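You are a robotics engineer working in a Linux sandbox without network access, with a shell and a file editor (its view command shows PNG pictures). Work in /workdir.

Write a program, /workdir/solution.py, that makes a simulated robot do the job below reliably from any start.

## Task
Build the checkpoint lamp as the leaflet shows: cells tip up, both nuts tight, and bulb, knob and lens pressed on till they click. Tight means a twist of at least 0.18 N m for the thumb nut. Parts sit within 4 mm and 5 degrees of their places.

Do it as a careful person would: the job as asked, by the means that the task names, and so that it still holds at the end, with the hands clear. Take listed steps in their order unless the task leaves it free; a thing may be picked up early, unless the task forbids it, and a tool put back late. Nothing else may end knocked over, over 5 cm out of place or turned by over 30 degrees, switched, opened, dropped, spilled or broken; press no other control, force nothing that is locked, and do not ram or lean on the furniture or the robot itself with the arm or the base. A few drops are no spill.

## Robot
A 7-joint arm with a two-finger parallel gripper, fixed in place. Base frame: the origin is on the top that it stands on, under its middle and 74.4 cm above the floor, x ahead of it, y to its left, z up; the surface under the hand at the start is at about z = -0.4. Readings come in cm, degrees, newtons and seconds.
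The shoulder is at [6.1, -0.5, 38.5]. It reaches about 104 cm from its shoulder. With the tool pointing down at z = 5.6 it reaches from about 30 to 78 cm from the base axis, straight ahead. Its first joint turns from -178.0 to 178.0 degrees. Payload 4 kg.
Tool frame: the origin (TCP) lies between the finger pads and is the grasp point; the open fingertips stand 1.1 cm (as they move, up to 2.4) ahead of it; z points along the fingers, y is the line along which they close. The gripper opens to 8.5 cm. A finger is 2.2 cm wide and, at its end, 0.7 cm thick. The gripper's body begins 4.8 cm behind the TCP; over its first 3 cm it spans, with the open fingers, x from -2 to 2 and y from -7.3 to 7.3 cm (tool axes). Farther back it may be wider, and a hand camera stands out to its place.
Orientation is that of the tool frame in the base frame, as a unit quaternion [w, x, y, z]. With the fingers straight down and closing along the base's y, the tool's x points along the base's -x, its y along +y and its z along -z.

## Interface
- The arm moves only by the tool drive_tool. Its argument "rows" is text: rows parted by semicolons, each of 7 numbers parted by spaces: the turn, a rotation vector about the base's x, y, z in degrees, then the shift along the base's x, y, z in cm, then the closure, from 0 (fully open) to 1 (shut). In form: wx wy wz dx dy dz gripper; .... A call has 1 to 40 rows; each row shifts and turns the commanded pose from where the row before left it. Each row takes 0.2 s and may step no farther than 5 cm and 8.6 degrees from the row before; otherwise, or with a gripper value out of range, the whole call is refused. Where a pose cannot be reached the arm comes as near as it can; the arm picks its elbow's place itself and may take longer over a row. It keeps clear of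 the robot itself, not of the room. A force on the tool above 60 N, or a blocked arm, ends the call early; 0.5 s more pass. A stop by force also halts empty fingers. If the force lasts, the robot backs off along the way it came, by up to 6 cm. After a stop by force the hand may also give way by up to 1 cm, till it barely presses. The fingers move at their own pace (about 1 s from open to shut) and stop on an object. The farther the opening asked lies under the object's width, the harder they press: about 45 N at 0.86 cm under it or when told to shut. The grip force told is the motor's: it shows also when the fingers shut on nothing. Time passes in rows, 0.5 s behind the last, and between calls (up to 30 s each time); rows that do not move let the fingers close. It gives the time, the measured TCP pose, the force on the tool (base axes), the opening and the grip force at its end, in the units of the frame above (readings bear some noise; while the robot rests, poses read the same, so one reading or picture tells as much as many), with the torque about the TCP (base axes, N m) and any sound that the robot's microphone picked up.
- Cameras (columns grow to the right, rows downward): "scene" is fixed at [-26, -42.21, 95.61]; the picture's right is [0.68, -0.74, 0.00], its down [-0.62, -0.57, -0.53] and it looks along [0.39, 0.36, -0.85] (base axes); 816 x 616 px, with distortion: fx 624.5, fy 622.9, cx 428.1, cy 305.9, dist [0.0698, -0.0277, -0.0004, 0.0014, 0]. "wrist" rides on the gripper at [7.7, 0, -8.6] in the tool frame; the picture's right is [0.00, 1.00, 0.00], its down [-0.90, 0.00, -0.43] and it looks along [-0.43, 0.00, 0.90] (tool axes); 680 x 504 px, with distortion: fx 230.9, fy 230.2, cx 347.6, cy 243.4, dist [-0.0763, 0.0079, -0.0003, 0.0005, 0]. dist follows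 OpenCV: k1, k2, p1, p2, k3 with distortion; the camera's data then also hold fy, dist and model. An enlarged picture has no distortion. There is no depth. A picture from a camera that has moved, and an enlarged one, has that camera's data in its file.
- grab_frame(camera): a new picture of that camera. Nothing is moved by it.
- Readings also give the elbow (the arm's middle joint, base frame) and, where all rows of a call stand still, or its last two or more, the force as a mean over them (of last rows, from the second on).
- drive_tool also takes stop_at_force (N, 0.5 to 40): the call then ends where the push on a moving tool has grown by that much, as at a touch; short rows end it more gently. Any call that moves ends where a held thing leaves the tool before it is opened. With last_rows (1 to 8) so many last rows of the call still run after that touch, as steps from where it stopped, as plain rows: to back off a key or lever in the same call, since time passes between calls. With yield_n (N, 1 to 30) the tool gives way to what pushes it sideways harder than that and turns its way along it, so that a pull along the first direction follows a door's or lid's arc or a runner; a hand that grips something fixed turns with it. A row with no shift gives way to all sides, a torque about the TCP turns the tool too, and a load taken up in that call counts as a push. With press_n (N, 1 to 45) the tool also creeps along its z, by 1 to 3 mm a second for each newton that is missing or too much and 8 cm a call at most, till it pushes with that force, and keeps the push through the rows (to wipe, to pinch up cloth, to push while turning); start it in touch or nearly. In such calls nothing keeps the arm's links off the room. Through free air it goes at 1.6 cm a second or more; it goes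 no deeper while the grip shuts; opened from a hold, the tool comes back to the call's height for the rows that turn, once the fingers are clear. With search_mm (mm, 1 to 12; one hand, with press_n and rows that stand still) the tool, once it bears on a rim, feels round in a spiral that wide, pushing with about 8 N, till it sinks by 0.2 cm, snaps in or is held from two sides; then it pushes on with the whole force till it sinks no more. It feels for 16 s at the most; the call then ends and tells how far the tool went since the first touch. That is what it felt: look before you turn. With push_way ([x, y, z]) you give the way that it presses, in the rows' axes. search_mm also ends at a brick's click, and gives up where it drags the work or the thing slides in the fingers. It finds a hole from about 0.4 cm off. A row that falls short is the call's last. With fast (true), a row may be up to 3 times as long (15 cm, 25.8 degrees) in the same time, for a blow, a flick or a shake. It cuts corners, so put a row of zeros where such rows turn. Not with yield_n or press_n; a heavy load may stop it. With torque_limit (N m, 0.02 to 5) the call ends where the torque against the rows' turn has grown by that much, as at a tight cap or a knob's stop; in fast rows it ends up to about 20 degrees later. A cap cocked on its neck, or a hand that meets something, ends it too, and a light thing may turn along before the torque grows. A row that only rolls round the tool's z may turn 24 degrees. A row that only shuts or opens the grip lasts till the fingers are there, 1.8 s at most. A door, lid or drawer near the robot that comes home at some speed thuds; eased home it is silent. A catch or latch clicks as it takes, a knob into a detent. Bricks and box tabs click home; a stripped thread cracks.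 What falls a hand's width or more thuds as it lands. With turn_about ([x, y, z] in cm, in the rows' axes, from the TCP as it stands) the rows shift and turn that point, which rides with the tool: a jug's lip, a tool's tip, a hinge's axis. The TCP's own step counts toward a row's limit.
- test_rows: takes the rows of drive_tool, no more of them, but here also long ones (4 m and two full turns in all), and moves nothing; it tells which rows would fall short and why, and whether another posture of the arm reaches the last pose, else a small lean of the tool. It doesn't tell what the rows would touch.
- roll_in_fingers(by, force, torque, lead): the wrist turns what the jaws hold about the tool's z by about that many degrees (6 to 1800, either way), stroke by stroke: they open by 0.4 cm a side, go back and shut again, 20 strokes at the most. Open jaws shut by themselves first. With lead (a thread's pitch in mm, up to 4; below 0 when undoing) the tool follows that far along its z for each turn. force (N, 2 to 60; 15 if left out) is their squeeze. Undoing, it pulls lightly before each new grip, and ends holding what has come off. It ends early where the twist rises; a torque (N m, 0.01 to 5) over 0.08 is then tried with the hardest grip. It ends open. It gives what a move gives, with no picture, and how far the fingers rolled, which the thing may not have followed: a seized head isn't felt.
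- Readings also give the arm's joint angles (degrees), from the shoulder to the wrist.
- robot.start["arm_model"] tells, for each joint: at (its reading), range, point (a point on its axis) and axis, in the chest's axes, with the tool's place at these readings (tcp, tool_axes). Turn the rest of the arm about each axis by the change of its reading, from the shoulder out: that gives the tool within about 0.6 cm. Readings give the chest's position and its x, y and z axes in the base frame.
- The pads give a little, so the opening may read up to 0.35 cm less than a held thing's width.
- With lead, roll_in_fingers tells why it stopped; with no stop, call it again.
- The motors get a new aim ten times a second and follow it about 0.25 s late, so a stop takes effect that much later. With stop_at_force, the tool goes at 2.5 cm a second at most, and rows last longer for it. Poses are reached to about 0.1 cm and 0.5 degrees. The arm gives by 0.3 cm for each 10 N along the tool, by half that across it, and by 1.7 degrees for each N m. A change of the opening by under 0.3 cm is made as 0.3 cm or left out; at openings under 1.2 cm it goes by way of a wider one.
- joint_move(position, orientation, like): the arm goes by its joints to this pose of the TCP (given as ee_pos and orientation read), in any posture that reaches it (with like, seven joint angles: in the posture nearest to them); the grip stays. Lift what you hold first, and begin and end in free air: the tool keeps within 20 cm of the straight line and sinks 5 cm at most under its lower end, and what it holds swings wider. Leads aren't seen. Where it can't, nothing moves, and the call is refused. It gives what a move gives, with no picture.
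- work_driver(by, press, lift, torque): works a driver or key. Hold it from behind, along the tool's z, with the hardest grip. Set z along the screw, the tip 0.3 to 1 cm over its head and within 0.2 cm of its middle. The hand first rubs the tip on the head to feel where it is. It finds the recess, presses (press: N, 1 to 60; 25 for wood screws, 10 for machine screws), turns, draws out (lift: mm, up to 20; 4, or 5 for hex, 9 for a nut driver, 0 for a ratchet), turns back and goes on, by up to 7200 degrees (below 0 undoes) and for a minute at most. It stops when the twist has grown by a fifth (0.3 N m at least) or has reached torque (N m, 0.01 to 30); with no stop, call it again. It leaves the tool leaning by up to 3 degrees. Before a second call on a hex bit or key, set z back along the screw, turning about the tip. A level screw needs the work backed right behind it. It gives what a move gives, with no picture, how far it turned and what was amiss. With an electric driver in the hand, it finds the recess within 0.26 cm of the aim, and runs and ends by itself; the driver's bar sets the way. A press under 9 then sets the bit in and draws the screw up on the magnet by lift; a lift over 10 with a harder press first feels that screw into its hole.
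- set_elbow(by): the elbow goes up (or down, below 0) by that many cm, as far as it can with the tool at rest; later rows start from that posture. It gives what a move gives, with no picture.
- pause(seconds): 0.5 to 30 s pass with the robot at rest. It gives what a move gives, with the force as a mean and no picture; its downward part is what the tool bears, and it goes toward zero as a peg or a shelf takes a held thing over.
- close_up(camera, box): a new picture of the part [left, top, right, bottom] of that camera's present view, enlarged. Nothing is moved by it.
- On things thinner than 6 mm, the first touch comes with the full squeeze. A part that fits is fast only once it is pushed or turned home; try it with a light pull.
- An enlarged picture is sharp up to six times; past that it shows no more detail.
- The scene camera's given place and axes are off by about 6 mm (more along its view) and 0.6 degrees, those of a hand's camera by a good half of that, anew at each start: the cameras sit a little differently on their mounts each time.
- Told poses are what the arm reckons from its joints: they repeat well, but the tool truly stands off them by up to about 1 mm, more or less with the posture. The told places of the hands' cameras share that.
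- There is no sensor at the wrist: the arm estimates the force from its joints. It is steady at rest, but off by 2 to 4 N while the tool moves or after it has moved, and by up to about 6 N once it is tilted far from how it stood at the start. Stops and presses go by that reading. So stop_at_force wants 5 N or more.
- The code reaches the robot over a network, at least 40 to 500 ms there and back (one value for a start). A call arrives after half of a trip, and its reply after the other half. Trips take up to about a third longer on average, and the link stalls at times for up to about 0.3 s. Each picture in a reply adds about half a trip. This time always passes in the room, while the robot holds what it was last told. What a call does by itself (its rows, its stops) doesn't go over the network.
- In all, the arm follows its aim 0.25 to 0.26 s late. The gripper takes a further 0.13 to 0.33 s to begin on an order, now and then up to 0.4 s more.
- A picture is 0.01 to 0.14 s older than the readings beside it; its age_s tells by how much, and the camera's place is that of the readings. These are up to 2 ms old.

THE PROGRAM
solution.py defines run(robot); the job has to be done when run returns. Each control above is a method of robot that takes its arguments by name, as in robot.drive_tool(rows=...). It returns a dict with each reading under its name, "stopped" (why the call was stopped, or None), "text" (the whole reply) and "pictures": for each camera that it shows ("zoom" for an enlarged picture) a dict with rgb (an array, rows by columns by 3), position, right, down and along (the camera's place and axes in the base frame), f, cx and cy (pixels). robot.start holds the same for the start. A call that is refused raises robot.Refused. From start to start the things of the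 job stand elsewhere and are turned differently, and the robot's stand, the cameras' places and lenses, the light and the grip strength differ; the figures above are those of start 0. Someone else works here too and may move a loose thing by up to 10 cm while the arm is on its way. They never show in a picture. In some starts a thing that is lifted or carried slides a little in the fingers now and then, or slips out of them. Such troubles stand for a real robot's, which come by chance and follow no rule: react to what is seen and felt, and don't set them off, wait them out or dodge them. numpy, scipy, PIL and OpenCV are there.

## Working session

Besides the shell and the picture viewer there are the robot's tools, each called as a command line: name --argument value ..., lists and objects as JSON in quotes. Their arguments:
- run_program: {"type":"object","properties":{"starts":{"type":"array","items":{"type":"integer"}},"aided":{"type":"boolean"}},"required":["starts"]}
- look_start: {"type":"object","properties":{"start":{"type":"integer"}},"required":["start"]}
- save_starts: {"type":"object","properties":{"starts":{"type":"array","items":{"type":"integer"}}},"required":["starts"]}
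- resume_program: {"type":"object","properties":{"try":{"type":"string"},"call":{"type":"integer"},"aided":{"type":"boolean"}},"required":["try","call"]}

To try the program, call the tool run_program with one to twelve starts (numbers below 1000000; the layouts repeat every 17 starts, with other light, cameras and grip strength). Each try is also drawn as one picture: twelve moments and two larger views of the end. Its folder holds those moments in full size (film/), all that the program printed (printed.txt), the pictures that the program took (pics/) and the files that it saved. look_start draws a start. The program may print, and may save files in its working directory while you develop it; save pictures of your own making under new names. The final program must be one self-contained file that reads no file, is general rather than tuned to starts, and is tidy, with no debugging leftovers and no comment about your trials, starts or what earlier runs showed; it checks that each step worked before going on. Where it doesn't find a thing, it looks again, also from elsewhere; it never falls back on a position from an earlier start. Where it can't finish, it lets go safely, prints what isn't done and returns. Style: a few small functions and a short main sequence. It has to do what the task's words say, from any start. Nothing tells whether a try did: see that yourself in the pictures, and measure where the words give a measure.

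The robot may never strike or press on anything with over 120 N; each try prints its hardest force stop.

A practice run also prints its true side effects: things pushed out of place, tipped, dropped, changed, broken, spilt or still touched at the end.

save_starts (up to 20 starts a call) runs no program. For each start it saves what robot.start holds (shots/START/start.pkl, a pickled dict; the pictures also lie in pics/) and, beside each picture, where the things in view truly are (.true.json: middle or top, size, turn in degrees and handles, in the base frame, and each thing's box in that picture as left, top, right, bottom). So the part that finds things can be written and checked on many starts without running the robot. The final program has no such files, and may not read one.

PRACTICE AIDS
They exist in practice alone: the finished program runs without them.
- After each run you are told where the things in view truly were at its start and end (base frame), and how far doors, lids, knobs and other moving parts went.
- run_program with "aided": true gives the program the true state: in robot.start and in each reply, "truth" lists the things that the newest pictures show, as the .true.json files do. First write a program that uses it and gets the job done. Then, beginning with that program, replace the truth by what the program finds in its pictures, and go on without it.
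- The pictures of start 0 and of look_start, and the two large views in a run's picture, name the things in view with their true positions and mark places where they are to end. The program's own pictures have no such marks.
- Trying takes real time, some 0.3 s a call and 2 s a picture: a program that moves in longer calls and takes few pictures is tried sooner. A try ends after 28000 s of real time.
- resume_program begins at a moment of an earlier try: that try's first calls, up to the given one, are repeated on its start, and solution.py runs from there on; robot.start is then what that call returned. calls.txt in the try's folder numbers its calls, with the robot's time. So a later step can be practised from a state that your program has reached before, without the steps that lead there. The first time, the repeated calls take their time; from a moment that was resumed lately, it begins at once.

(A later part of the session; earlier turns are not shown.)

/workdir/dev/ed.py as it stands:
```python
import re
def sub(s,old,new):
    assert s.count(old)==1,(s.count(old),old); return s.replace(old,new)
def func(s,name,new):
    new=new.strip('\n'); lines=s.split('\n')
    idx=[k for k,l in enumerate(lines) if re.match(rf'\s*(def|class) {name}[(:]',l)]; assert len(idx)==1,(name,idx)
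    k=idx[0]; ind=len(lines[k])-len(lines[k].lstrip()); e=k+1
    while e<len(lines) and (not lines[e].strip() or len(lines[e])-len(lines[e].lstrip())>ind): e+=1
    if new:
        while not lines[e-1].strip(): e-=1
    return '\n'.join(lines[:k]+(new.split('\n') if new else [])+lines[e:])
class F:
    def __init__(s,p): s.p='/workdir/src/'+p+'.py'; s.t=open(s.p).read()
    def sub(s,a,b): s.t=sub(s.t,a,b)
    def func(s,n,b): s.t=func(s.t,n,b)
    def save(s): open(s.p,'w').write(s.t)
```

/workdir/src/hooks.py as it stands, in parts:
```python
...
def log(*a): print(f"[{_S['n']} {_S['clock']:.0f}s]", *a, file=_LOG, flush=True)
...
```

run_program --starts '[1,2,3,4,5,6,7,8,9,10,11,12]' --aided true

```text
start 1: the program ran to its end; ended at 990 s after 437 calls; force stops 0; side effects: none; picture: runs/017_start1/film.png
truly, at the start (base frame, cm): lamp base middle [35.7, 0.7, 4.3], turned 76.0 degrees; lamp cell middle [43.6, -16.9, 2.5], turned -148.0 degrees; lamp cell middle [27.2, -20.4, 2.5], turned -128.0 degrees; lamp cell middle [37.9, -16.0, 2.5], turned -156.0 degrees; lamp cell middle [48.1, -26.7, 2.5], turned 176.0 degrees; lamp cover middle [39.4, 37.3, 2.4], turned 164.0 degrees; reflector ring middle [12.2, 44.4, 0.5], turned 137.0 degrees; thumb nut middle [14.4, 12.7, 0.4], turned 160.0 degrees; thumb nut middle [20.6, 14.3, 0.4], turned -8.0 degrees; plug-in bulb middle [29.9, -29.0, 0.7], turned -10.0 degrees; amber lens middle [14.8, -27.6, 4.3], turned 7.0 degrees; switch knob middle [32.2, 16.9, 0.5], turned 16.0 degrees; leaflet middle [57.9, 6.7, 12.5], turned -89.0 degrees
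truly, at the end (base frame, cm): lamp base middle [35.7, 0.7, 4.3], turned 76.0 degrees; lamp cover middle [35.8, 0.8, 7.0], turned -104.0 degrees; reflector ring middle [12.2, 44.4, 0.5], turned 137.0 degrees; thumb nut middle [33.2, -27.3, 0.4], turned 65.0 degrees; thumb nut middle [37.5, 7.9, 8.2], turned -92.0 degrees; plug-in bulb middle [29.5, -28.3, 0.7], turned 83.0 degrees; amber lens middle [14.8, -27.6, 4.3], turned 7.0 degrees; switch knob middle [32.2, 16.9, 0.5], turned 16.0 degrees; stub aerial middle [21.0, 54.0, 4.1], turned -89.0 degrees; stub aerial middle [21.0, 58.5, 4.1], turned -89.0 degrees; stub aerial middle [20.9, 62.9, 4.1], turned -89.0 degrees; aerial block middle [20.9, 60.7, 0.9], turned -89.0 degrees; battery pack middle [32.8, 56.8, 4.0], turned -89.0 degrees; stub aerial middle [20.9, 67.3, 4.1], turned -89.0 degrees; battery pack middle [38.2, 56.8, 4.0], turned -89.0 degrees; battery pack middle [32.7, 64.8, 4.0], turned -89.0 degrees
thumb nut: the arm did not get there
thumb nut: the arm did not get there
thumb nut: it does not come tight (the grip shut on nothing)
thumb nut: the fingers met something beside it
thumb nut: it is no longer where it was seen
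thumb nut: the fingers met something beside it
Not finished: the thumb nut could not be fitted

start 2: the program ran to its end; ended at 529 s after 333 calls; force stops 0; side effects: none; picture: runs/017_start2/film.png
truly, at the start (base frame, cm): lamp base middle [39.2, 0.2, 4.0], turned -32.0 degrees; lamp cell middle [56.2, 3.4, 2.1], turned 15.0 degrees; lamp cell middle [62.1, -17.7, 2.1], turned -68.0 degrees; lamp cell middle [51.3, 8.8, 2.1], turned -135.0 degrees; lamp cell middle [60.9, -1.1, 2.1], turned 14.0 degrees; lamp cover middle [25.0, 34.1, 2.0], turned -21.0 degrees; reflector ring middle [7.6, 28.7, 0.2], turned -136.0 degrees; thumb nut middle [42.1, 17.6, 0.1], turned -166.0 degrees; thumb nut middle [16.0, 3.8, 0.1], turned 87.0 degrees; plug-in bulb middle [54.0, -17.5, 0.4], turned -94.0 degrees; amber lens middle [53.1, -40.4, 4.0], turned -45.0 degrees; switch knob middle [37.2, 23.5, 0.1], turned 77.0 degrees; bulb block middle [66.4, -24.1, 0.4], turned -43.0 degrees
truly, at the end (base frame, cm): lamp base middle [39.2, 0.2, 4.0], turned -32.0 degrees; lamp cell middle [38.3, 3.7, 3.8], turned 82.0 degrees; lamp cell middle [60.7, -15.2, 0.9], turned 0.0 degrees; lamp cell middle [40.1, -3.4, 3.8], turned -7.0 degrees; lamp cell middle [42.8, 1.0, 3.8], turned 52.0 degrees; lamp cover middle [25.0, 34.1, 2.0], turned -21.0 degrees; reflector ring middle [7.6, 28.7, 0.2], turned -136.0 degrees; thumb nut middle [42.1, 17.6, 0.1], turned -166.0 degrees; plug-in bulb middle [54.0, -17.5, 0.4], turned -94.0 degrees; amber lens middle [53.1, -40.4, 4.0], turned -45.0 degrees; switch knob middle [37.2, 23.5, 0.1], turned 77.0 degrees; bulb block middle [66.4, -24.1, 0.4], turned -43.0 degrees; leaflet middle [64.9, 18.0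, 12.1], turned -44.0 degrees
cell: it is no longer where it was seen
cell: it slipped out of the fingers
cell: it is nowhere to be seen
cell: the arm did not get there
cell: it is nowhere to be seen
cell: it is nowhere to be seen
Not finished: the cell could not be fitted

start 3: the program ran to its end; ended at 1144 s after 376 calls; force stops 0; side effects: none; picture: runs/017_start3/film.png
truly, at the start (base frame, cm): lamp base middle [35.7, 35.0, 4.4], turned 94.0 degrees; lamp cell middle [21.6, 0.3, 2.5], turned -160.0 degrees; lamp cell middle [22.6, 9.0, 2.5], turned -100.0 degrees; lamp cell middle [39.3, 11.8, 2.5], turned 90.0 degrees; lamp cell middle [21.4, 17.1, 2.5], turned -147.0 degrees; lamp cover middle [41.7, 72.5, 2.4], turned 114.0 degrees; reflector ring middle [16.6, 65.0, 0.5], turned 166.0 degrees; thumb nut middle [14.4, 42.8, 0.4], turned -53.0 degrees; thumb nut middle [36.5, 51.4, 0.4], turned 12.0 degrees; plug-in bulb middle [28.3, 18.1, 0.7], turned 20.0 degrees; amber lens middle [49.7, 0.8, 4.4], turned 75.0 degrees; switch knob middle [19.5, 40.4, 0.4], turned -49.0 degrees; leaflet middle [57.1, 34.1, 13.5], turned -88.0 degrees; bulb block middle [30.5, 0.5, 2.5], turned -87.0 degrees
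truly, at the end (base frame, cm): lamp base middle [35.7, 35.0, 4.4], turned 94.0 degrees; lamp cover middle [35.7, 35.1, 7.2], turned -87.0 degrees; reflector ring middle [16.6, 65.0, 0.5], turned 166.0 degrees; thumb nut middle [34.8, 42.6, 10.5], turned 22.0 degrees; thumb nut middle [35.2, 42.7, 8.9], turned 34.0 degrees; plug-in bulb middle [28.3, 18.1, 0.7], turned 20.0 degrees; amber lens middle [49.7, 0.8, 4.4], turned 75.0 degrees; switch knob middle [19.5, 40.4, 0.4], turned -49.0 degrees; leaflet middle [57.1, 34.1, 13.5], turned -88.0 degrees; bulb block middle [30.5, 0.5, 2.5], turned -87.0 degrees
cell: it slipped out of the fingers
cover: it does not go in
thumb nut: it does not come tight (the grip shut on nothing)
thumb nut: it does not come tight (None)
Not finished: the arm did not get there

start 4: the program ran to its end; ended at 1195 s after 510 calls; force stops 0; side effects: none; picture: runs/017_start4/film.png
truly, at the start (base frame, cm): lamp base middle [28.4, -16.5, 4.3], turned -104.0 degrees; lamp cell middle [0.5, -35.8, 2.3], turned 174.0 degrees; lamp cell middle [29.8, -34.1, 2.3], turned 46.0 degrees; lamp cell middle [13.0, -47.4, 2.3], turned 160.0 degrees; lamp cell middle [21.4, -38.3, 2.3], turned -130.0 degrees; lamp cover middle [41.9, 6.1, 2.2], turned -105.0 degrees; reflector ring middle [39.1, 24.0, 0.2], turned -110.0 degrees; thumb nut middle [28.4, 21.8, 0.1], turned 87.0 degrees; thumb nut middle [25.7, 12.0, 0.1], turned -83.0 degrees; plug-in bulb middle [13.7, -40.5, 0.4], turned -16.0 degrees; amber lens middle [32.0, -59.3, 4.3], turned 93.0 degrees; switch knob middle [51.2, 7.9, 0.1], turned 127.0 degrees; bulb block middle [18.2, -52.8, 0.4], turned -105.0 degrees
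truly, at the end (base frame, cm): lamp base middle [28.6, -16.3, 4.3], turned -105.0 degrees; lamp cover middle [28.6, -16.3, 7.1], turned -105.0 degrees; thumb nut middle [30.7, -8.6, 8.4], turned 43.0 degrees; thumb nut middle [26.5, -24.0, 8.4], turned -171.0 degrees; amber lens middle [28.6, -16.3, 12.6], turned 128.0 degrees; switch knob middle [23.1, -20.5, 8.5], turned 2.0 degrees; leaflet middle [52.6, -23.8, 13.3], turned -105.0 degrees

start 5: the program ran to its end; ended at 1132 s after 462 calls; force stops 0; side effects: none; picture: runs/017_start5/film.png
truly, at the start (base frame, cm): lamp base middle [35.2, 4.3, 4.1], turned -87.0 degrees; lamp cell middle [30.0, -14.8, 2.1], turned 12.0 degrees; lamp cell middle [34.9, -26.8, 2.1], turned -178.0 degrees; lamp cell middle [28.2, -45.9, 2.1], turned -71.0 degrees; lamp cell middle [23.0, -28.7, 2.1], turned -167.0 degrees; lamp cover middle [37.2, 34.2, 2.0], turned 8.0 degrees; reflector ring middle [11.3, 37.8, 0.0], turned -124.0 degrees; thumb nut middle [16.4, 4.2, -0.1], turned -8.0 degrees; thumb nut middle [35.8, 21.7, -0.1], turned 78.0 degrees; plug-in bulb middle [35.5, -15.5, 0.2], turned 76.0 degrees; amber lens middle [44.2, -27.6, 4.1], turned -13.0 degrees; switch knob middle [22.5, 1.1, 0.0], turned 75.0 degrees; leaflet middle [57.5, 4.3, 13.5], turned -82.0 degrees
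truly, at the end (base frame, cm): lamp base middle [35.1, 4.3, 4.1], turned -87.0 degrees; lamp cover middle [35.0, 4.4, 6.9], turned -87.0 degrees; thumb nut middle [35.5, -3.5, 8.2], turned 129.0 degrees; thumb nut middle [34.7, 12.1, 8.2], turned -135.0 degrees; amber lens middle [35.0, 4.4, 12.3], turned 40.0 degrees; switch knob middle [31.1, -1.2, 8.2], turned -78.0 degrees; leaflet middle [57.5, 4.3, 13.5], turned -82.0 degrees

start 6: the program ran to its end; ended at 78 s after 41 calls; force stops 0; side effects: none; picture: runs/017_start6/film.png
truly, at the start (base frame, cm): lamp base middle [35.2, 31.2, 3.9], turned 107.0 degrees; lamp cell middle [52.3, 7.4, 2.0], turned 112.0 degrees; lamp cell middle [15.7, 20.4, 2.0], turned 84.0 degrees; lamp cell middle [13.5, 27.1, 2.0], turned 14.0 degrees; lamp cell middle [21.0, 7.4, 2.0], turned 84.0 degrees; lamp cover middle [43.7, 71.0, 1.9], turned 138.0 degrees; reflector ring middle [14.1, 70.1, 0.0], turned -51.0 degrees; thumb nut middle [17.4, 44.2, -0.1], turned -69.0 degrees; thumb nut middle [21.9, 57.5, -0.1], turned -130.0 degrees; plug-in bulb middle [45.3, -12.2, 0.2], turned 80.0 degrees; amber lens middle [42.1, 4.6, 3.9], turned 163.0 degrees; switch knob middle [24.5, 51.0, 0.0], turned 31.0 degrees; leaflet middle [57.6, 35.6, 13.3], turned -90.0 degrees; bulb block middle [31.0, -2.0, 0.2], turned -87.0 degrees
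truly, at the end (base frame, cm): lamp base middle [35.2, 31.2, 3.9], turned 107.0 degrees; lamp cell middle [52.3, 7.4, 2.0], turned 112.0 degrees; lamp cell middle [15.7, 20.4, 2.0], turned 84.0 degrees; lamp cell middle [13.5, 27.1, 2.0], turned 14.0 degrees; lamp cell middle [21.0, 7.4, 2.0], turned 84.0 degrees; lamp cover middle [43.7, 71.0, 1.9], turned 138.0 degrees; reflector ring middle [14.1, 70.1, 0.0], turned -51.0 degrees; thumb nut middle [17.4, 44.2, -0.1], turned -69.0 degrees; thumb nut middle [21.9, 57.5, -0.1], turned -130.0 degrees; plug-in bulb middle [45.3, -12.2, 0.2], turned 80.0 degrees; amber lens middle [42.1, 4.6, 3.9], turned 163.0 degrees; switch knob middle [24.5, 51.0, 0.0], turned 31.0 degrees; leaflet middle [57.6, 35.6, 13.3], turned -90.0 degrees; bulb block middle [31.0, -2.0, 0.2], turned -87.0 degrees
Not finished: the base could not be measured

start 7: the program ran to its end; ended at 1266 s after 594 calls; force stops 0; side effects: none; picture: runs/017_start7/film.png
truly, at the start (base frame, cm): lamp base middle [31.7, -3.6, 4.1], turned 93.0 degrees; lamp cell middle [38.3, -40.8, 2.2], turned -31.0 degrees; lamp cell middle [24.1, -47.7, 2.2], turned 130.0 degrees; lamp cell middle [8.1, -26.6, 2.2], turned 15.0 degrees; lamp cell middle [18.0, -18.6, 2.2], turned 67.0 degrees; lamp cover middle [39.2, 31.5, 2.1], turned 76.0 degrees; reflector ring middle [21.9, 26.8, 0.1], turned -119.0 degrees; thumb nut middle [25.3, 41.2, 0.0], turned 173.0 degrees; plug-in bulb middle [13.1, -34.8, 0.3], turned -88.0 degrees; amber lens middle [30.7, -25.4, 4.1], turned -42.0 degrees; switch knob middle [21.4, 16.8, 0.1], turned 32.0 degrees; leaflet middle [54.1, -5.4, 13.4], turned -94.0 degrees
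truly, at the end (base frame, cm): lamp base middle [32.2, -3.2, 4.1], turned 90.0 degrees; lamp cover middle [32.2, -3.2, 7.0], turned -89.0 degrees; thumb nut middle [32.2, -11.1, 8.3], turned -73.0 degrees; thumb nut middle [32.1, 4.7, 8.3], turned 97.0 degrees; amber lens middle [32.2, -3.2, 12.4], turned -2.0 degrees; switch knob middle [28.0, -8.7, 8.4], turned 3.0 degrees; leaflet middle [54.1, -5.4, 13.4], turned -94.0 degrees
cell: it is no longer where it was seen
cover: it does not go in
reflector ring: it slipped out of the fingers
bulb: the arm did not get there

start 8: the program ran to its end; ended at 636 s after 381 calls; force stops 0; side effects: none; picture: runs/017_start8/film.png
truly, at the start (base frame, cm): lamp base middle [28.6, -10.1, 4.5], turned -89.0 degrees; lamp cell middle [44.0, -14.3, 2.6], turned 14.0 degrees; lamp cell middle [19.0, -33.6, 2.6], turned 177.0 degrees; lamp cell middle [17.8, -41.6, 2.6], turned 66.0 degrees; lamp cover middle [39.3, 18.5, 2.5], turned -93.0 degrees; reflector ring middle [18.0, 21.2, 0.6], turned -58.0 degrees; thumb nut middle [40.4, -1.8, 0.5], turned 94.0 degrees; thumb nut middle [20.0, 29.1, 0.5], turned -35.0 degrees; plug-in bulb middle [23.5, -50.6, 0.8], turned 96.0 degrees; amber lens middle [30.2, -33.5, 4.5], turned 20.0 degrees; switch knob middle [19.8, 6.6, 0.6], turned 22.0 degrees; leaflet middle [57.3, -10.5, 12.5], turned -91.0 degrees
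truly, at the end (base frame, cm): lamp base middle [30.3, -8.2, 4.5], turned -96.0 degrees; lamp cell middle [32.5, -11.2, 4.3], turned 74.0 degrees; lamp cell middle [27.5, -10.5, 4.3], turned 145.0 degrees; lamp cell middle [20.6, -37.8, 1.4], turned -159.0 degrees; lamp cell middle [33.1, -5.9, 4.3], turned -100.0 degrees; lamp cover middle [39.3, 18.5, 2.5], turned -93.0 degrees; reflector ring middle [18.0, 21.2, 0.6], turned -58.0 degrees; thumb nut middle [40.4, -1.8, 0.5], turned 94.0 degrees; thumb nut middle [20.0, 29.1, 0.5], turned -35.0 degrees; plug-in bulb middle [23.5, -50.6, 0.8], turned 96.0 degrees; amber lens middle [30.2, -33.5, 4.5], turned 20.0 degrees; switch knob middle [19.8, 6.6, 0.6], turned 22.0 degrees; stub aerial middle [23.5, 41.5, 4.1], turned -91.0 degrees; stub aerial middle [23.5, 45.8, 4.1], turned -91.0 degrees; battery pack middle [35.4, 43.9, 4.0], turned -91.0 degrees; stub aerial middle [23.6, 50.1, 4.1], turned -91.0 degrees
cell: it slipped out of the fingers
cell: it is nowhere to be seen
cell: it is nowhere to be seen
cell: it is nowhere to be seen
cell: it is nowhere to be seen
cell: it is nowhere to be seen
Not finished: the cell could not be fitted

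start 9: the program ran to its end; ended at 1221 s after 651 calls; force stops 1, the hardest at 64 N; side effects: none; picture: runs/017_start9/film.png
truly, at the start (base frame, cm): lamp base middle [31.2, 4.7, 4.3], turned -104.0 degrees; lamp cell middle [41.8, -28.3, 2.3], turned 53.0 degrees; lamp cell middle [-1.5, -16.7, 2.3], turned 61.0 degrees; lamp cell middle [22.1, -38.4, 2.3], turned 99.0 degrees; lamp cell middle [37.3, -19.6, 2.3], turned -20.0 degrees; lamp cover middle [45.8, 26.7, 2.2], turned -103.0 degrees; reflector ring middle [25.6, 40.6, 0.3], turned 168.0 degrees; thumb nut middle [42.8, 5.7, 0.2], turned 14.0 degrees; thumb nut middle [25.0, 28.4, 0.2], turned 78.0 degrees; plug-in bulb middle [35.3, -26.1, 0.5], turned 125.0 degrees; amber lens middle [17.7, -14.6, 4.3], turned -127.0 degrees; switch knob middle [16.8, 20.4, 0.2], turned 122.0 degrees; leaflet middle [58.1, -2.7, 13.0], turned -105.0 degrees
truly, at the end (base frame, cm): lamp base middle [31.3, 5.1, 4.3], turned -102.0 degrees; lamp cover middle [31.3, 5.0, 7.1], turned -101.0 degrees; reflector ring middle [25.6, 40.6, 0.3], turned 168.0 degrees; thumb nut middle [49.6, 36.6, 0.2], turned 55.0 degrees; thumb nut middle [32.8, 12.6, 8.3], turned 98.0 degrees; plug-in bulb middle [35.3, -26.1, 0.5], turned 125.0 degrees; amber lens middle [17.7, -14.6, 4.3], turned -127.0 degrees; switch knob middle [16.8, 20.4, 0.2], turned 122.0 degrees; stub aerial middle [36.6, 56.8, 3.9], turned -104.0 degrees; battery pack middle [48.7, 56.4, 3.8], turned -104.0 degrees; leaflet middle [58.1, -2.7, 13.0], turned -105.0 degrees; battery pack middle [53.9, 55.1, 3.8], turned -104.0 degrees; stub aerial middle [37.7, 61.1, 3.9], turned -104.0 degrees
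thumb nut: it could not be gripped as needed
thumb nut: it is no longer where it was seen
thumb nut: it could not be gripped as needed
thumb nut: it could not be gripped as needed
thumb nut: it could not be gripped as needed
Not finished: the thumb nut could not be fitted

start 10: the program ran to its end; ended at 1452 s after 514 calls; force stops 0; side effects: pressed on wall rear with the arm or base; picture: runs/017_start10/film.png
truly, at the start (base frame, cm): lamp base middle [29.7, 27.3, 4.8], turned -28.0 degrees; lamp cell middle [26.4, 11.2, 2.8], turned -127.0 degrees; lamp cell middle [22.9, 3.3, 2.8], turned 107.0 degrees; lamp cell middle [31.1, 0.8, 2.8], turned -58.0 degrees; lamp cell middle [47.5, -11.8, 2.8], turned -81.0 degrees; lamp cover middle [37.1, 53.8, 2.7], turned -89.0 degrees; reflector ring middle [16.6, 52.3, 0.8], turned 30.0 degrees; thumb nut middle [48.6, 59.3, 0.7], turned 76.0 degrees; thumb nut middle [26.9, 44.9, 0.7], turned -78.0 degrees; plug-in bulb middle [42.9, -2.1, 1.0], turned 64.0 degrees; amber lens middle [39.4, 7.9, 4.8], turned -176.0 degrees; switch knob middle [24.9, 53.9, 0.7], turned -151.0 degrees; leaflet middle [58.4, 28.7, 12.9], turned -88.0 degrees; bulb block middle [30.7, -9.4, 1.0], turned -89.0 degrees
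truly, at the end (base frame, cm): lamp base middle [29.8, 27.3, 4.8], turned -28.0 degrees; lamp cover middle [29.9, 27.2, 7.6], turned -28.0 degrees; reflector ring middle [29.9, 27.2, 8.9], turned 7.0 degrees; thumb nut middle [36.6, 23.6, 8.8], turned 171.0 degrees; thumb nut middle [22.9, 30.9, 8.8], turned -170.0 degrees; plug-in bulb middle [42.8, -2.0, 1.0], turned 153.0 degrees; amber lens middle [39.4, 7.9, 4.8], turned -176.0 degrees; switch knob middle [24.9, 53.9, 0.7], turned -151.0 degrees; bulb block middle [30.7, -9.4, 1.0], turned -89.0 degrees
bulb: the arm was stopped on its way
bulb: the arm was stopped on its way
bulb: the arm was stopped on its way
bulb: the arm was stopped on its way
bulb: the arm was stopped on its way
Not finished: the bulb could not be fitted

start 11: the program ran to its end; ended at 1361 s after 604 calls; force stops 0; side effects: none; picture: runs/017_start11/film.png
truly, at the start (base frame, cm): lamp base middle [34.3, 10.2, 4.7], turned 82.0 degrees; lamp cell middle [37.6, -39.0, 2.7], turned 37.0 degrees; lamp cell middle [52.3, -29.8, 2.7], turned -61.0 degrees; lamp cell middle [27.4, -20.3, 2.7], turned -114.0 degrees; lamp cover middle [29.6, 49.0, 2.6], turned 93.0 degrees; reflector ring middle [4.0, 47.0, 0.7], turned 155.0 degrees; thumb nut middle [24.9, 29.9, 0.6], turned -119.0 degrees; thumb nut middle [38.5, 28.8, 0.6], turned -177.0 degrees; plug-in bulb middle [26.9, -13.1, 0.9], turned 132.0 degrees; amber lens middle [40.4, -9.0, 4.7], turned 95.0 degrees; switch knob middle [16.3, 31.6, 0.6], turned 173.0 degrees; bulb block middle [37.7, -24.6, 0.9], turned -76.0 degrees; leaflet middle [56.7, 17.5, 13.7], turned -76.0 degrees
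truly, at the end (base frame, cm): lamp base middle [34.3, 10.2, 4.7], turned 82.0 degrees; lamp cover middle [34.3, 10.3, 7.5], turned -98.0 degrees; reflector ring middle [34.4, 10.3, 8.8], turned 76.0 degrees; thumb nut middle [35.4, 17.9, 8.7], turned 101.0 degrees; thumb nut middle [33.2, 2.5, 8.7], turned -161.0 degrees; plug-in bulb middle [34.3, 10.3, 11.7], turned 79.0 degrees; amber lens middle [40.4, -9.0, 4.7], turned 95.0 degrees; switch knob middle [16.3, 31.6, 0.6], turned 173.0 degrees
cell: it is no longer where it was seen
cell: it is nowhere to be seen
cell: the arm did not get there
bulb: it is nowhere to be seen
knob: the arm did not get there
knob: the arm did not get there
knob: the arm did not get there
knob: the arm did not get there
knob: the arm did not get there
Not finished: the knob could not be fitted

start 12: the program ran to its end; ended at 1183 s after 512 calls; force stops 0; side effects: none; picture: runs/017_start12/film.png
truly, at the start (base frame, cm): lamp base middle [32.4, -14.7, 4.7], turned -96.0 degrees; lamp cell middle [18.9, -37.2, 2.8], turned -162.0 degrees; lamp cell middle [36.6, -48.5, 2.8], turned -148.0 degrees; lamp cell middle [15.1, -26.6, 2.8], turned 157.0 degrees; lamp cell middle [17.5, -20.6, 2.8], turned -11.0 degrees; lamp cover middle [43.0, 20.1, 2.7], turned -22.0 degrees; reflector ring middle [15.9, 25.5, 0.7], turned -36.0 degrees; thumb nut middle [17.3, -13.9, 0.6], turned 91.0 degrees; thumb nut middle [35.1, 6.5, 0.6], turned 164.0 degrees; plug-in bulb middle [2.4, -27.0, 0.9], turned 123.0 degrees; amber lens middle [27.9, -40.7, 4.7], turned -13.0 degrees; switch knob middle [24.7, 21.0, 0.7], turned 0.0 degrees; bulb block middle [17.5, -49.3, 0.9], turned -102.0 degrees
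truly, at the end (base frame, cm): lamp base middle [32.4, -14.7, 4.7], turned -96.0 degrees; lamp cover middle [32.4, -14.6, 7.5], turned -96.0 degrees; thumb nut middle [31.5, -22.4, 8.8], turned 102.0 degrees; thumb nut middle [33.3, -7.0, 8.8], turned 15.0 degrees; amber lens middle [32.4, -14.6, 12.9], turned 21.0 degrees; switch knob middle [27.7, -19.4, 8.8], turned -36.0 degrees; leaflet middle [53.1, -19.8, 14.2], turned -103.0 degrees
cell: it is no longer where it was seen
thumb nut: it is no longer where it was seen
```

```bash
cd /workdir; mkdir -p old/v2 && cp src/*.py old/v2/
for s in 1 2 3 7 8; do echo "== $s"; grep -E "TRUE|in_hand|pick ->" runs/017_start$s/log.txt | grep TRUE | sed -E 's/ +/ /g; s/TRUE //; s/off \[[^]]*\] //; s/s0\.[0-9]+ sc.*//; s/[-0-9., z[]*\] yaw/ est/' | cut -c1-90 | awk '{printf "%s%s", $0, (NR%2?" | ":"\n")}'; done
```

```text
== 1
[59 92s] lamp cell tool [ 0.03 -0.01 -0.01] tilt 0 yaw est-0.0  | [61 95s] lamp cell tool [0.03 0.07 0.03] tilt 0 yaw est36.5 
[62 95s] lamp cell tool [0.03 0.07 0.03] tilt 0 yaw est36.5  | [92 137s] lamp cell tool [ 0.02 0.03 -0.01] tilt 0 yaw est0.0 
[95 143s] lamp cell tool [ 0.03 -0.03 0.01] tilt 0 yaw est6.5  | [96 143s] lamp cell tool [ 0.03 -0.03 0.01] tilt 0 yaw est6.5 
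[128 193s] lamp cell tool [ 0.04 -0.07 -0.01] tilt 0 yaw est0.0  | [133 203s] lamp cell tool [ 0. -0.01 -0.01] tilt 0 yaw est176.9 
[134 203s] lamp cell tool [ 0. -0.01 -0.01] tilt 0 yaw est176.9  | [165 251s] lamp cell tool [ 0.03 -0.03 -0.02] tilt 0 yaw est0.0 
[168 257s] lamp cell tool [0.01 0.01 0.02] tilt 0 yaw est56.5  | [169 257s] lamp cell tool [-0.03 0.1 0.03] tilt 0 yaw est56.5 
[198 303s] lamp cover tool [0.1 0.01 0.11] tilt 0 yaw est163.6  | [203 315s] lamp cover tool [0.06 0.02 0.11] tilt 0 yaw est-103.3 
[204 315s] lamp cover tool [0.06 0.02 0.11] tilt 0 yaw est-103.3  | [291 472s] thumb nut tool [ 0.01 -0.01 0.19] tilt 0 yaw est-0.0 
[294 478s] thumb nut tool [-0.01 -0.03 0.14] tilt 0 yaw est-43.6  | [295 478s] thumb nut tool [-0.01 -0.03 0.14] tilt 0 yaw est-43.6 
[297 480s] thumb nut tool [-0.04 0.05 0.12] tilt 0 yaw est-43.8  | [359 775s] thumb nut tool [-0.14 0.02 0.19] tilt 0 yaw est0.0 
[363 783s] thumb nut tool [-0.18 0.02 0.23] tilt 0 yaw est-114.0  | [364 783s] thumb nut tool [-0.18 0.02 0.23] tilt 0 yaw est-114.0 
[366 786s] thumb nut tool [-0.13 0.02 0.14] tilt 0 yaw est-113.9  | == 2
[59 100s] lamp cell tool [ 0.01 -0. -0.04] tilt 0 yaw est-0.0  | [62 105s] lamp cell tool [-0.05 0.01 -0.01] tilt 0 yaw est38.1 
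[63 105s] lamp cell tool [-0.05 0.01 -0.01] tilt 0 yaw est38.1  | [93 156s] lamp cell tool [-0. 0.01 -0.04] tilt 0 yaw est0.0 
[97 165s] lamp cell tool [-0.05 -0.05 -0.12] tilt 0 yaw est128.1  | [98 165s] lamp cell tool [-0.05 -0.05 -0.12] tilt 0 yaw est128.1 
[146 243s] lamp cell tool [-0.03 0.02 -0.04] tilt 0 yaw est-0.0  | [149 248s] lamp cell tool [ 0.03 -0.01 -0.07] tilt 0 yaw est67.9 
[150 248s] lamp cell tool [-0.06 0.03 -0.06] tilt 0 yaw est67.9  | [179 295s] lamp cell tool [ 0.08 0.05 -0.05] tilt 0 yaw est0.0 
== 3
[60 103s] lamp cell tool [ 0.04 0.04 -0.09] tilt 0 yaw est-0.0  | [63 110s] lamp cell tool [-0.02 -0.04 -0.16] tilt 0 yaw est92.9 
[64 110s] lamp cell tool [-0.11 -0.03 -0.12] tilt 0 yaw est92.9  | [94 160s] lamp cell tool [ 0.01 -0.03 -0.08] tilt 0 yaw est-0.0 
[118 196s] lamp cell tool [-0.03 -0.03 -0.07] tilt 0 yaw est0.0  | [122 205s] lamp cell tool [-0.09 -0.01 -0.09] tilt 1 yaw est-86.0 
[123 205s] lamp cell tool [-0.09 -0.01 -0.09] tilt 1 yaw est-86.0  | [152 253s] lamp cell tool [ 0.03 -0. -0.07] tilt 0 yaw est0.0 
[155 259s] lamp cell tool [ 0.04 -0.05 -0.06] tilt 0 yaw est73.9  | [156 259s] lamp cell tool [ 0.04 -0.05 -0.06] tilt 0 yaw est73.9 
[184 305s] lamp cell tool [ 0.05 -0. -0.07] tilt 0 yaw est-0.0  | [187 310s] lamp cell tool [-0.02 -0.15 -0.2 ] tilt 0 yaw est-16.0 
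[188 310s] lamp cell tool [-0.02 -0.15 -0.2 ] tilt 0 yaw est-16.0  | [218 363s] lamp cover tool [-0.06 0.09 0.09] tilt 0 yaw est113.5 
[223 375s] lamp cover tool [ 0.02 -0.05 0.09] tilt 1 yaw est-86.3  | [225 379s] lamp cover tool [-0.46 -0.03 -0.9 ] tilt 32 yaw est-107.1 
[226 379s] lamp cover tool [-0.46 -0.03 -0.9 ] tilt 32 yaw est-107.1  | [228 383s] lamp cover tool [ 0.03 -0.02 0.06] tilt 1 yaw est-86.3 
[230 386s] lamp cover tool [-0.48 -0.05 -0.89] tilt 32 yaw est-106.8  | [231 386s] lamp cover tool [-0.48 -0.05 -0.89] tilt 32 yaw est-106.8 
[233 391s] lamp cover tool [ 0.06 -0.01 0.1 ] tilt 1 yaw est-86.1  | [234 391s] lamp cover tool [ 0.06 -0.01 0.1 ] tilt 1 yaw est-86.1 
[271 465s] lamp cover tool [-0.07 0.11 0.09] tilt 0 yaw est111.5  | [276 477s] lamp cover tool [ 0.13 -0.01 0.02] tilt 0 yaw est-86.8 
[277 477s] lamp cover tool [0.04 0.02 0.06] tilt 0 yaw est-86.8  | [306 525s] thumb nut tool [ 0.09 -0.12 0.05] tilt 0 yaw est-0.0 
[308 530s] thumb nut tool [-0. -0.09 0.13] tilt 1 yaw est-17.6  | [309 530s] thumb nut tool [-0. -0.09 0.13] tilt 1 yaw est-17.6 
[311 533s] thumb nut tool [-0.04 -0.03 0.12] tilt 0 yaw est-17.5  | [340 616s] thumb nut tool [ 0.06 -0.06 0.05] tilt 0 yaw est-0.0 
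[343 622s] thumb nut tool [ 0.04 -0.08 0.14] tilt 0 yaw est-76.6  | [344 622s] thumb nut tool [ 0.04 -0.08 0.14] tilt 0 yaw est-76.6 
[346 625s] thumb nut tool [ 0.02 -0.08 0.14] tilt 1 yaw est-76.6  | == 7
[57 84s] lamp cell tool [-0.02 -0.07 -0.08] tilt 0 yaw est-0.0  | [60 90s] lamp cell tool [-0.01 -0.02 -0.04] tilt 0 yaw est113.1 
[61 90s] lamp cell tool [-0.01 -0.02 -0.04] tilt 0 yaw est113.1  | [108 155s] lamp cell tool [-0.02 -0.02 -0.08] tilt 0 yaw est-0.0 
[111 162s] lamp cell tool [-0.03 0.09 -0.06] tilt 1 yaw est53.1  | [112 162s] lamp cell tool [-0.03 0.09 -0.06] tilt 1 yaw est53.1 
[140 202s] lamp cell tool [ 0. 0.01 -0.09] tilt 0 yaw est0.0  | [143 209s] lamp cell tool [ 0.02 -0.05 -0.04] tilt 1 yaw est-27.3 
[144 209s] lamp cell tool [ 0.02 -0.05 -0.04] tilt 1 yaw est-27.3  | [177 257s] lamp cell tool [ 0.04 -0.02 -0.09] tilt 0 yaw est-0.0 
[180 264s] lamp cell tool [ 0.08 -0.01 -0.09] tilt 0 yaw est143.1  | [181 264s] lamp cell tool [ 0.08 -0.01 -0.09] tilt 0 yaw est143.1 
[214 313s] lamp cover tool [0.03 0.02 0.04] tilt 0 yaw est75.6  | [220 323s] lamp cover tool [-0.06 -0.03 0.08] tilt 1 yaw est-86.6 
[221 323s] lamp cover tool [-0.06 -0.03 0.08] tilt 1 yaw est-86.6  | [255 382s] lamp cover tool [ 0.01 -0.04 0.04] tilt 0 yaw est81.0 
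[259 390s] lamp cover tool [-0.02 -0.07 0.09] tilt 0 yaw est-87.0  | [260 390s] lamp cover tool [-0.02 -0.07 0.09] tilt 1 yaw est-87.0 
[312 475s] thumb nut tool [-0.06 0.01 0.09] tilt 0 yaw est-0.0  | [315 483s] thumb nut tool [ 0.02 -0. 0.04] tilt 0 yaw est-66.5 
[316 483s] thumb nut tool [ 0.02 -0. 0.04] tilt 0 yaw est-66.5  | [318 486s] thumb nut tool [-0.08 -0.01 0.08] tilt 0 yaw est-66.8 
[354 720s] thumb nut tool [ 0. -0.02 0.09] tilt 0 yaw est-0.0  | [359 728s] thumb nut tool [ 2.65 -7.41 14. ] tilt 0 yaw est-59.1 
[360 728s] thumb nut tool [-0.01 -0.02 0.07] tilt 0 yaw est-59.1  | [362 730s] lamp cover tool [ 3.23 -7.36 8.64] tilt 0 yaw est-59.6 
[399 964s] reflector ring tool [-0.03 0.01 0.53] tilt 0 yaw est-0.0  | [422 997s] reflector ring tool [-0.03 -0.02 0.53] tilt 0 yaw est-0.0 
[427 1004s] reflector ring tool [-0.01 -0. 0.55] tilt 0 yaw est-79.2  | [428 1004s] reflector ring tool [-0.01 -0. 0.55] tilt 0 yaw est-79.2 
[504 1124s] plug-in bulb tool [0.04 0.16 0.17] tilt 90 yaw est147.8  | [509 1139s] plug-in bulb tool [ 0.08 -0.02 0.23] tilt 0 yaw est100.7 
[510 1139s] plug-in bulb tool [ 0.08 -0.02 0.23] tilt 0 yaw est100.7  | [541 1194s] switch knob tool [-0.09 0.01 0.05] tilt 0 yaw est-0.0 
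[544 1200s] switch knob tool [-0.01 -0.02 0.1 ] tilt 0 yaw est-29.3  | [545 1200s] switch knob tool [-0.01 -0.02 0.1 ] tilt 0 yaw est-29.3 
[575 1240s] amber lens tool [-0. 0.07 0.14] tilt 0 yaw est-0.0  | [578 1246s] amber lens tool [-0.02 -0.06 0.11] tilt 0 yaw est41.2 
[579 1246s] amber lens tool [-0.02 -0.06 0.11] tilt 0 yaw est41.2  | == 8
[78 143s] lamp cell tool [-0.05 0.01 -0. ] tilt 0 yaw est0.0  | [102 181s] lamp cell tool [-0.01 -0.01 -0. ] tilt 0 yaw est-0.0 
[105 187s] lamp cell tool [ 0.03 0.01 -0.04] tilt 1 yaw est74.1  | [106 187s] lamp cell tool [-0.07 -0.01 -0.02] tilt 1 yaw est74.1 
[136 238s] lamp cell tool [ 0.01 -0.04 -0. ] tilt 0 yaw est-0.0  | [139 246s] lamp cell tool [-0.01 0.02 0.03] tilt 0 yaw est134.0 
[140 246s] lamp cell tool [-0.01 0.02 0.03] tilt 0 yaw est134.0  | [169 296s] lamp cell tool [-0.08 0.01 -0. ] tilt 0 yaw est-0.0 
[174 307s] lamp cell tool [-0.07 -0.02 -0.07] tilt 0 yaw est-166.0  | [175 307s] lamp cell tool [-0.07 -0.02 -0.07] tilt 0 yaw est-166.0 
```

```bash
cd /workdir && cat > dev/lg.sh <<'E'
#!/bin/bash
# lg.sh RUN START FROM TO [width]
awk -v a=$3 -v b=$4 '{n=substr($1,2)+0} n>=a&&n<=b' /workdir/runs/$1_start$2/log.txt | sed -E 's/ +/ /g; s/, /,/g; s/ z\[-?0.0,-?0.0,1.0\]//; s/ s0\.9[0-9]+//; s/ [0-9]+s\]/]/; s/ \. / /; s/out of reach,approached as far as the arm can/OOR/; s/stopped in row/STOP/' | cut -c1-${5:-200}
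E
chmod +x dev/lg.sh; cat > dev/slides.py <<'E'
import sys,re,glob,numpy as np
for f in sorted(glob.glob(f'/workdir/runs/{sys.argv[1]}_start*/log.txt')):
    for l in open(f):
        m=re.search(r'\[(\d+) .*TRUE (.*) off .* tool \[(.*?)\] tilt (\d+)',l)
        if m:
            v=np.array(m[3].split(),float); v[2]-=.45*('ring' in m[2]); t=int(m[4])
            if (abs(v[:2]).max()>.22 or abs(v[2])>.3 or 2<t<88) and abs(v).max()<6: print(f.split('/')[-2],m[1],m[2],v.round(2),t)
E
python3 dev/slides.py 017; dev/lg.sh 017 2 178 186 330; dev/lg.sh 017 3 93 97 330; dev/lg.sh 017 7 398 402 330;  dev/lg.sh 017 8 77 81 330
```

```text
017_start3 225 lamp cover [-0.46 -0.03 -0.9 ] 32
017_start3 226 lamp cover [-0.46 -0.03 -0.9 ] 32
017_start3 230 lamp cover [-0.48 -0.05 -0.89] 32
017_start3 231 lamp cover [-0.48 -0.05 -0.89] 32
[178] drive 1 [60.82,-8.95,5.07] F [-2.1,-1.3,1.0] Tz 0.08 w 3.03 q [-8,64,3,70,-3,56,2] 
[178] pick -> [60.82 -8.95 5.07][-0.2,9.5,-0.5]
[178] fetch cell -> <plan 1.3 [-9.0,56.0,5.0,-0.0,10.0,-1.0] [-1.0,30.0,7.0,9.0,3.0,-71.0]>
[179] TRUE lamp cell off [ 0.08 -0.06 0.04] tool [ 0.08 0.05 -0.05] tilt 0 yaw -67.0 .0,1.0] yaw0.0 sc0.35>
[179] fit <cell [ 0.76 -0.02 5.55] z[-0.136,0.004,-0.991] yaw-9.9 sc0.58> d [-0. -1.7 -0. -0.08 0. -0.05] 
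[179] in_hand -> <cell [ 0.76 -0.02 5.55] z[-0.136,0.004,-0.991] yaw-9.9 sc0.58>
[180] drive 15 [58.35,-6.63,15.13] F [-1.6,-1.7,0.4] Tz -0.1 w 0.0 q [-5,51,5,77,-5,61,-5] STOP 7: the held thing left the tool; the commanded pose is now the measured one
[180] sight_lamp FAILED it slipped out of the fingers
[180] insert FAILED it slipped out of the fingers
[181] drive 1 [58.34,-6.63,15.12] F [-1.6,-1.7,0.5] Tz -0.08 w 0.81 q [-5,51,5,77,-5,62,-5] 
[182] drive 9 [50.36,-5.62,30.06] F [0.0,-4.1,0.3] Tz -0.08 w 0.81 q [-6,18,3,108,-2,43,2] 
[185] drive 1 [50.4,-5.64,30.02] F [-0.3,-4.2,-0.3] Tz -0.05 w 8.52 q [-6,18,3,107,-2,43,2] 
[185] find cell -> <cell [25.08 33.92 -0.6 ] yaw0.0 sc0.09>
[185] unseen_spot -> [ 55.22 -39.81 0. ]
[186] drive 10 [42.8,-21.87,29.98] F [-0.6,-0.7,-0.7] Tz 0.06 w 8.52 q [-21,16,12,110,-5,44,5] 
[93] drive 1 [22.67,9.1,5.5] F [-1.8,-0.1,2.6] Tz 0.05 w 3.13 q [47,49,9,143,16,1,14] 
[93] pick -> [22.67 9.1 5.5 ][-9.6,10.7,41.7]
[93] fetch cell -> <plan 1.5 [29.0,19.0,6.0,-10.0,11.0,42.0] [49.0,42.0,7.0,14.0,6.0,-66.0]>
[94] TRUE lamp cell off [-0.02 0.04 0.07] tool [ 0.01 -0.03 -0.08] tilt 0 yaw -100.0 0,1.0] yaw-0.0 sc0.50>
[94] fit <cell [ 1.12 -0. 5.62] z[-0.217,0.0,-0.976] yaw70.7 sc0.65> d [-0. -1.83 0. -0.19 0. -0.05] 
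[94] in_hand -> <cell [ 1.12 -0. 5.62] z[-0.217,0.0,-0.976] yaw70.7 sc0.65>
[95] drive 16 [22.62,9.1,15.34] F [0.1,1.0,-0.1] Tz 0.04 w 0.0 q [42,26,3,142,14,25,17] STOP 4: the held thing left the tool; the commanded pose is now the measured one
[95] sight_lamp FAILED it slipped out of the fingers
[95] insert FAILED it slipped out of the fingers
[96] drive 1 [22.64,9.12,15.32] F [0.4,0.8,-0.4] Tz 0.02 w 0.8 q [42,26,3,142,14,25,17] 
[97] drive 10 [25.25,10.53,30.08] F [-0.6,2.5,-0.8] Tz 0.14 w 0.8 q [36,-4,7,132,1,52,0] 
[398] drive 1 [21.92,26.85,1.44] F [0.4,-0.8,0.5] Tz 0.09 w 5.51 q [58,53,-1,131,-13,-5,14] 
[398] pick -> [21.92 26.85 1.44][0.0,-0.0,0.6]
[398] fetch reflector ring -> <plan 0.3 [59.0,31.0,1.0,0.0,-0.0,1.0] [-7.0,26.0,10.0,-0.0,0.0,-2.0]>
[399] TRUE reflector ring off [-0.01 -0.03 -0.53] tool [-0.03 0.01 0.53] tilt 0 yaw -119.0 0,1.0] yaw-0.0 sc0.61>
[399] fit <reflector ring [0.02 0. 2.22] z[-0.001,-0.0,-1.0] yaw59.9 sc0.87> d [-0. 0.07 -0. 0.05 0. 0.08] 
[399] in_hand -> <reflector ring [0.02 0. 2.22] z[-0.001,-0.0,-1.0] yaw59.9 sc0.87>
[400] drive 16 [26.9,19.75,16.34] F [1.3,-0.3,-0.8] Tz -0.11 w 0.55 q [53,25,13,135,-15,21,16] heard: thud / STOP 10: the held thing left the tool; the commanded pose is now the measured one
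[400] sight_lamp FAILED it slipped out of the fingers
[400] insert FAILED it slipped out of the fingers
[401] drive 1 [26.93,19.77,16.32] F [0.9,-0.3,-0.5] Tz -0.04 w 1.28 q [53,25,13,135,-15,21,16] 
[402] drive 9 [21.91,14.95,30.01] F [1.0,-0.9,-0.1] Tz -0.19 w 1.28 q [62,-5,18,133,2,51,-2] 
[77] drive 1 [19.07,-33.73,5.61] F [-1.3,1.1,-0.1] Tz -0.02 w 3.11 q [-64,46,8,124,-31,11,-41] 
[77] pick -> [ 19.07 -33.73 5.61][0.3,-0.4,-71.0]
[77] fetch cell -> <plan 0.1 [-69.0,36.0,6.0,0.0,-0.0,-71.0] [-23.0,29.0,7.0,-0.0,-0.0,47.0]>
[78] TRUE lamp cell off [0.03 0.04 0. ] tool [-0.05 0.01 -0. ] tilt 0 yaw 177.0 .0,1.0] yaw0.0 sc0.40>
[78] fit <cell [-0.02 0.03 5.61] z[0.021,-0.008,-1.0] yaw-139.9 sc0.60> d [ 0. -1.38 -0. -0.05 0. -0.09] 
[78] in_hand -> <cell [-0.02 0.03 5.61] z[0.021,-0.008,-1.0] yaw-139.9 sc0.60>
[79] drive 14 [19.03,-33.68,13.13] F [-0.3,0.2,0.8] Tz -0.09 w 0.0 q [-56,35,18,123,-26,25,-45] STOP 4: the held thing left the tool; the commanded pose is now the measured one
[79] sight_lamp FAILED it slipped out of the fingers
[79] insert FAILED it slipped out of the fingers
[80] drive 1 [19.06,-33.67,13.14] F [0.0,0.7,0.3] Tz -0.01 w 0.79 q [-56,35,18,123,-26,25,-45] 
[81] drive 12 [16.42,-26.86,28.5] F [-1.4,0.8,-1.1] Tz -0.04 w 0.79 q [-58,5,12,127,-2,46,-4] 
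```

```bash
cd /workdir && dev/lg.sh 017 3 218 252 210 | grep -v -E "TRUE|in_hand ->" | head -60
```

```text
[218] fit <cover [2.14 0.01 5.48] z[-0.421,-0.002,-0.907] yaw158.2 sc0.64> d [-0. -0.07 0.03 -0.02 0. 0.03] 
[219] drive 17 [41.68,59.58,22.33] F [0.5,2.9,-1.0] Tz 0.1 w 2.87 q [64,56,21,52,-27,67,-85] 
[220] drive 12 [39.39,45.71,23.62] F [0.0,2.4,0.3] Tz 0.01 w 2.87 q [61,48,13,66,-8,73,-35] 
[221] drive 12 [35.32,32.96,24.77] F [-2.0,1.1,-2.9] Tz 0.21 w 2.87 q [55,43,2,78,6,81,14] 
[222] drive 1 [34.93,32.24,24.88] F [-0.3,1.8,-2.6] Tz 0.14 w 2.87 q [55,43,2,79,8,82,18] 
[223] fit <base [35.69 35. -0.32] yaw93.2 sc0.79> d [ 0. 0. -0.48 -0.07 0. 0. ] 
[223] measure base score 0.23
[224] drive 11 [30.59,28.89,30.02] F [0.8,0.5,-2.6] Tz 0.11 w 2.87 q [52,12,3,115,-1,45,1] 
[226] find base -> 
[227] drive 11 [34.89,32.14,24.87] F [-0.4,1.4,-2.0] Tz 0.09 w 2.87 q [54,43,0,79,8,82,17] 
[228] fit <base [35.63 34.98 -0.32] yaw92.9 sc0.83> d [ 0. 0. -0.74 -0.13 -0.02 0. ] 
[228] measure base score 0.25
[229] drive 11 [30.61,28.89,30.03] F [0.0,0.9,-3.7] Tz 0.0 w 2.87 q [51,12,2,116,-1,45,1] 
[231] find base -> 
[232] drive 11 [34.92,32.12,24.9] F [-1.4,0.8,-2.1] Tz 0.13 w 2.87 q [54,43,1,79,8,82,18] 
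[233] fit <base [35.61 34.97 -0.32] yaw92.7 sc0.79> d [ 0. 0. -0.91 -0.15 -0.02 0. ] 
[233] measure base score 0.26
[233] sight_lamp -> 
[234] fit <cover [2.09 0.04 5.57] z[-0.419,-0.019,-0.908] yaw160.5 sc0.67> d [-0. -0.23 2.36 -0.07 0.03 0.12] 
[235] drive 6 [35.73,35.3,18.02] F [0.3,2.2,-2.5] Tz 0.01 w 2.87 q [55,52,1,74,7,78,15] 
[236] drive 1 stop_a=10 [35.73,35.3,17.22] F [-1.4,1.2,-0.9] Tz 0.15 w 2.87 q [55,52,1,74,7,77,15] 
[237] drive 5 stop_a=6 [35.74,35.26,16.35] F [0.2,0.4,-1.8] Tz 0.01 w 2.87 q [55,53,1,75,7,76,15] 
[238] drive 3 stop_a=6 [35.69,35.34,15.85] F [-0.5,0.8,-1.7] Tz 0.1 w 2.87 q [55,53,1,75,7,75,15] 
[239] drive 2 stop_a=6 [35.67,35.32,15.47] F [0.3,1.0,-1.2] Tz 0.12 w 2.87 q [55,54,1,75,7,75,15] 
[240] drive 30 stop_a=6 [35.68,35.27,12.44] F [-0.5,2.1,-0.4] Tz 0.09 w 2.87 q [55,57,1,76,7,72,15] STOP 19: TOUCH
[241] drive 14 stop_a=6 [35.67,35.25,12.42] F [0.2,2.6,-0.6] Tz 0.05 w 2.87 q [55,57,1,76,7,72,15] STOP 3: TOUCH
[241] insert -> [35.72 35.3 10.26][-9.6,23.1,22.8]
[242] drive 14 [38.95,45.12,21.12] F [-1.6,-0.2,-1.7] Tz 0.21 w 2.87 q [60,51,10,64,-4,75,-26] 
[243] drive 12 [41.27,58.13,21.11] F [-0.2,-0.6,-2.3] Tz 0.1 w 2.87 q [63,57,18,52,-22,68,-76] 
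[244] drive 12 [41.93,72.04,21.14] F [0.2,1.4,-2.0] Tz 0.1 w 2.87 q [64,67,21,34,-38,63,-132] 
[245] drive 15 stop_a=10 [41.94,72.08,7.02] F [1.6,0.7,-1.4] Tz 0.25 w 2.87 q [64,77,20,39,-43,50,-125] 
[246] drive 9 stop_a=6 [41.95,72.08,5.59] F [-0.9,1.8,-0.7] Tz 0.06 w 2.87 q [63,78,19,38,-43,49,-124] 
[247] drive 1 [41.95,72.08,5.46] F [-0.4,1.3,0.7] Tz 0.1 w 3.67 q [63,78,19,38,-44,49,-124] 
[248] drive 12 [39.61,67.41,16.6] F [1.2,1.5,-0.7] Tz 0.06 w 3.67 q [65,60,12,58,-26,44,-69] 
[249] drive 12 [36.91,61.76,28.12] F [-0.3,1.9,-0.2] Tz 0.0 w 3.67 q [64,44,2,68,-3,48,-10] 
[250] drive 2 [36.26,60.78,30.01] F [2.0,2.4,1.5] Tz 0.17 w 3.67 q [63,42,-1,69,1,50,0] 
```

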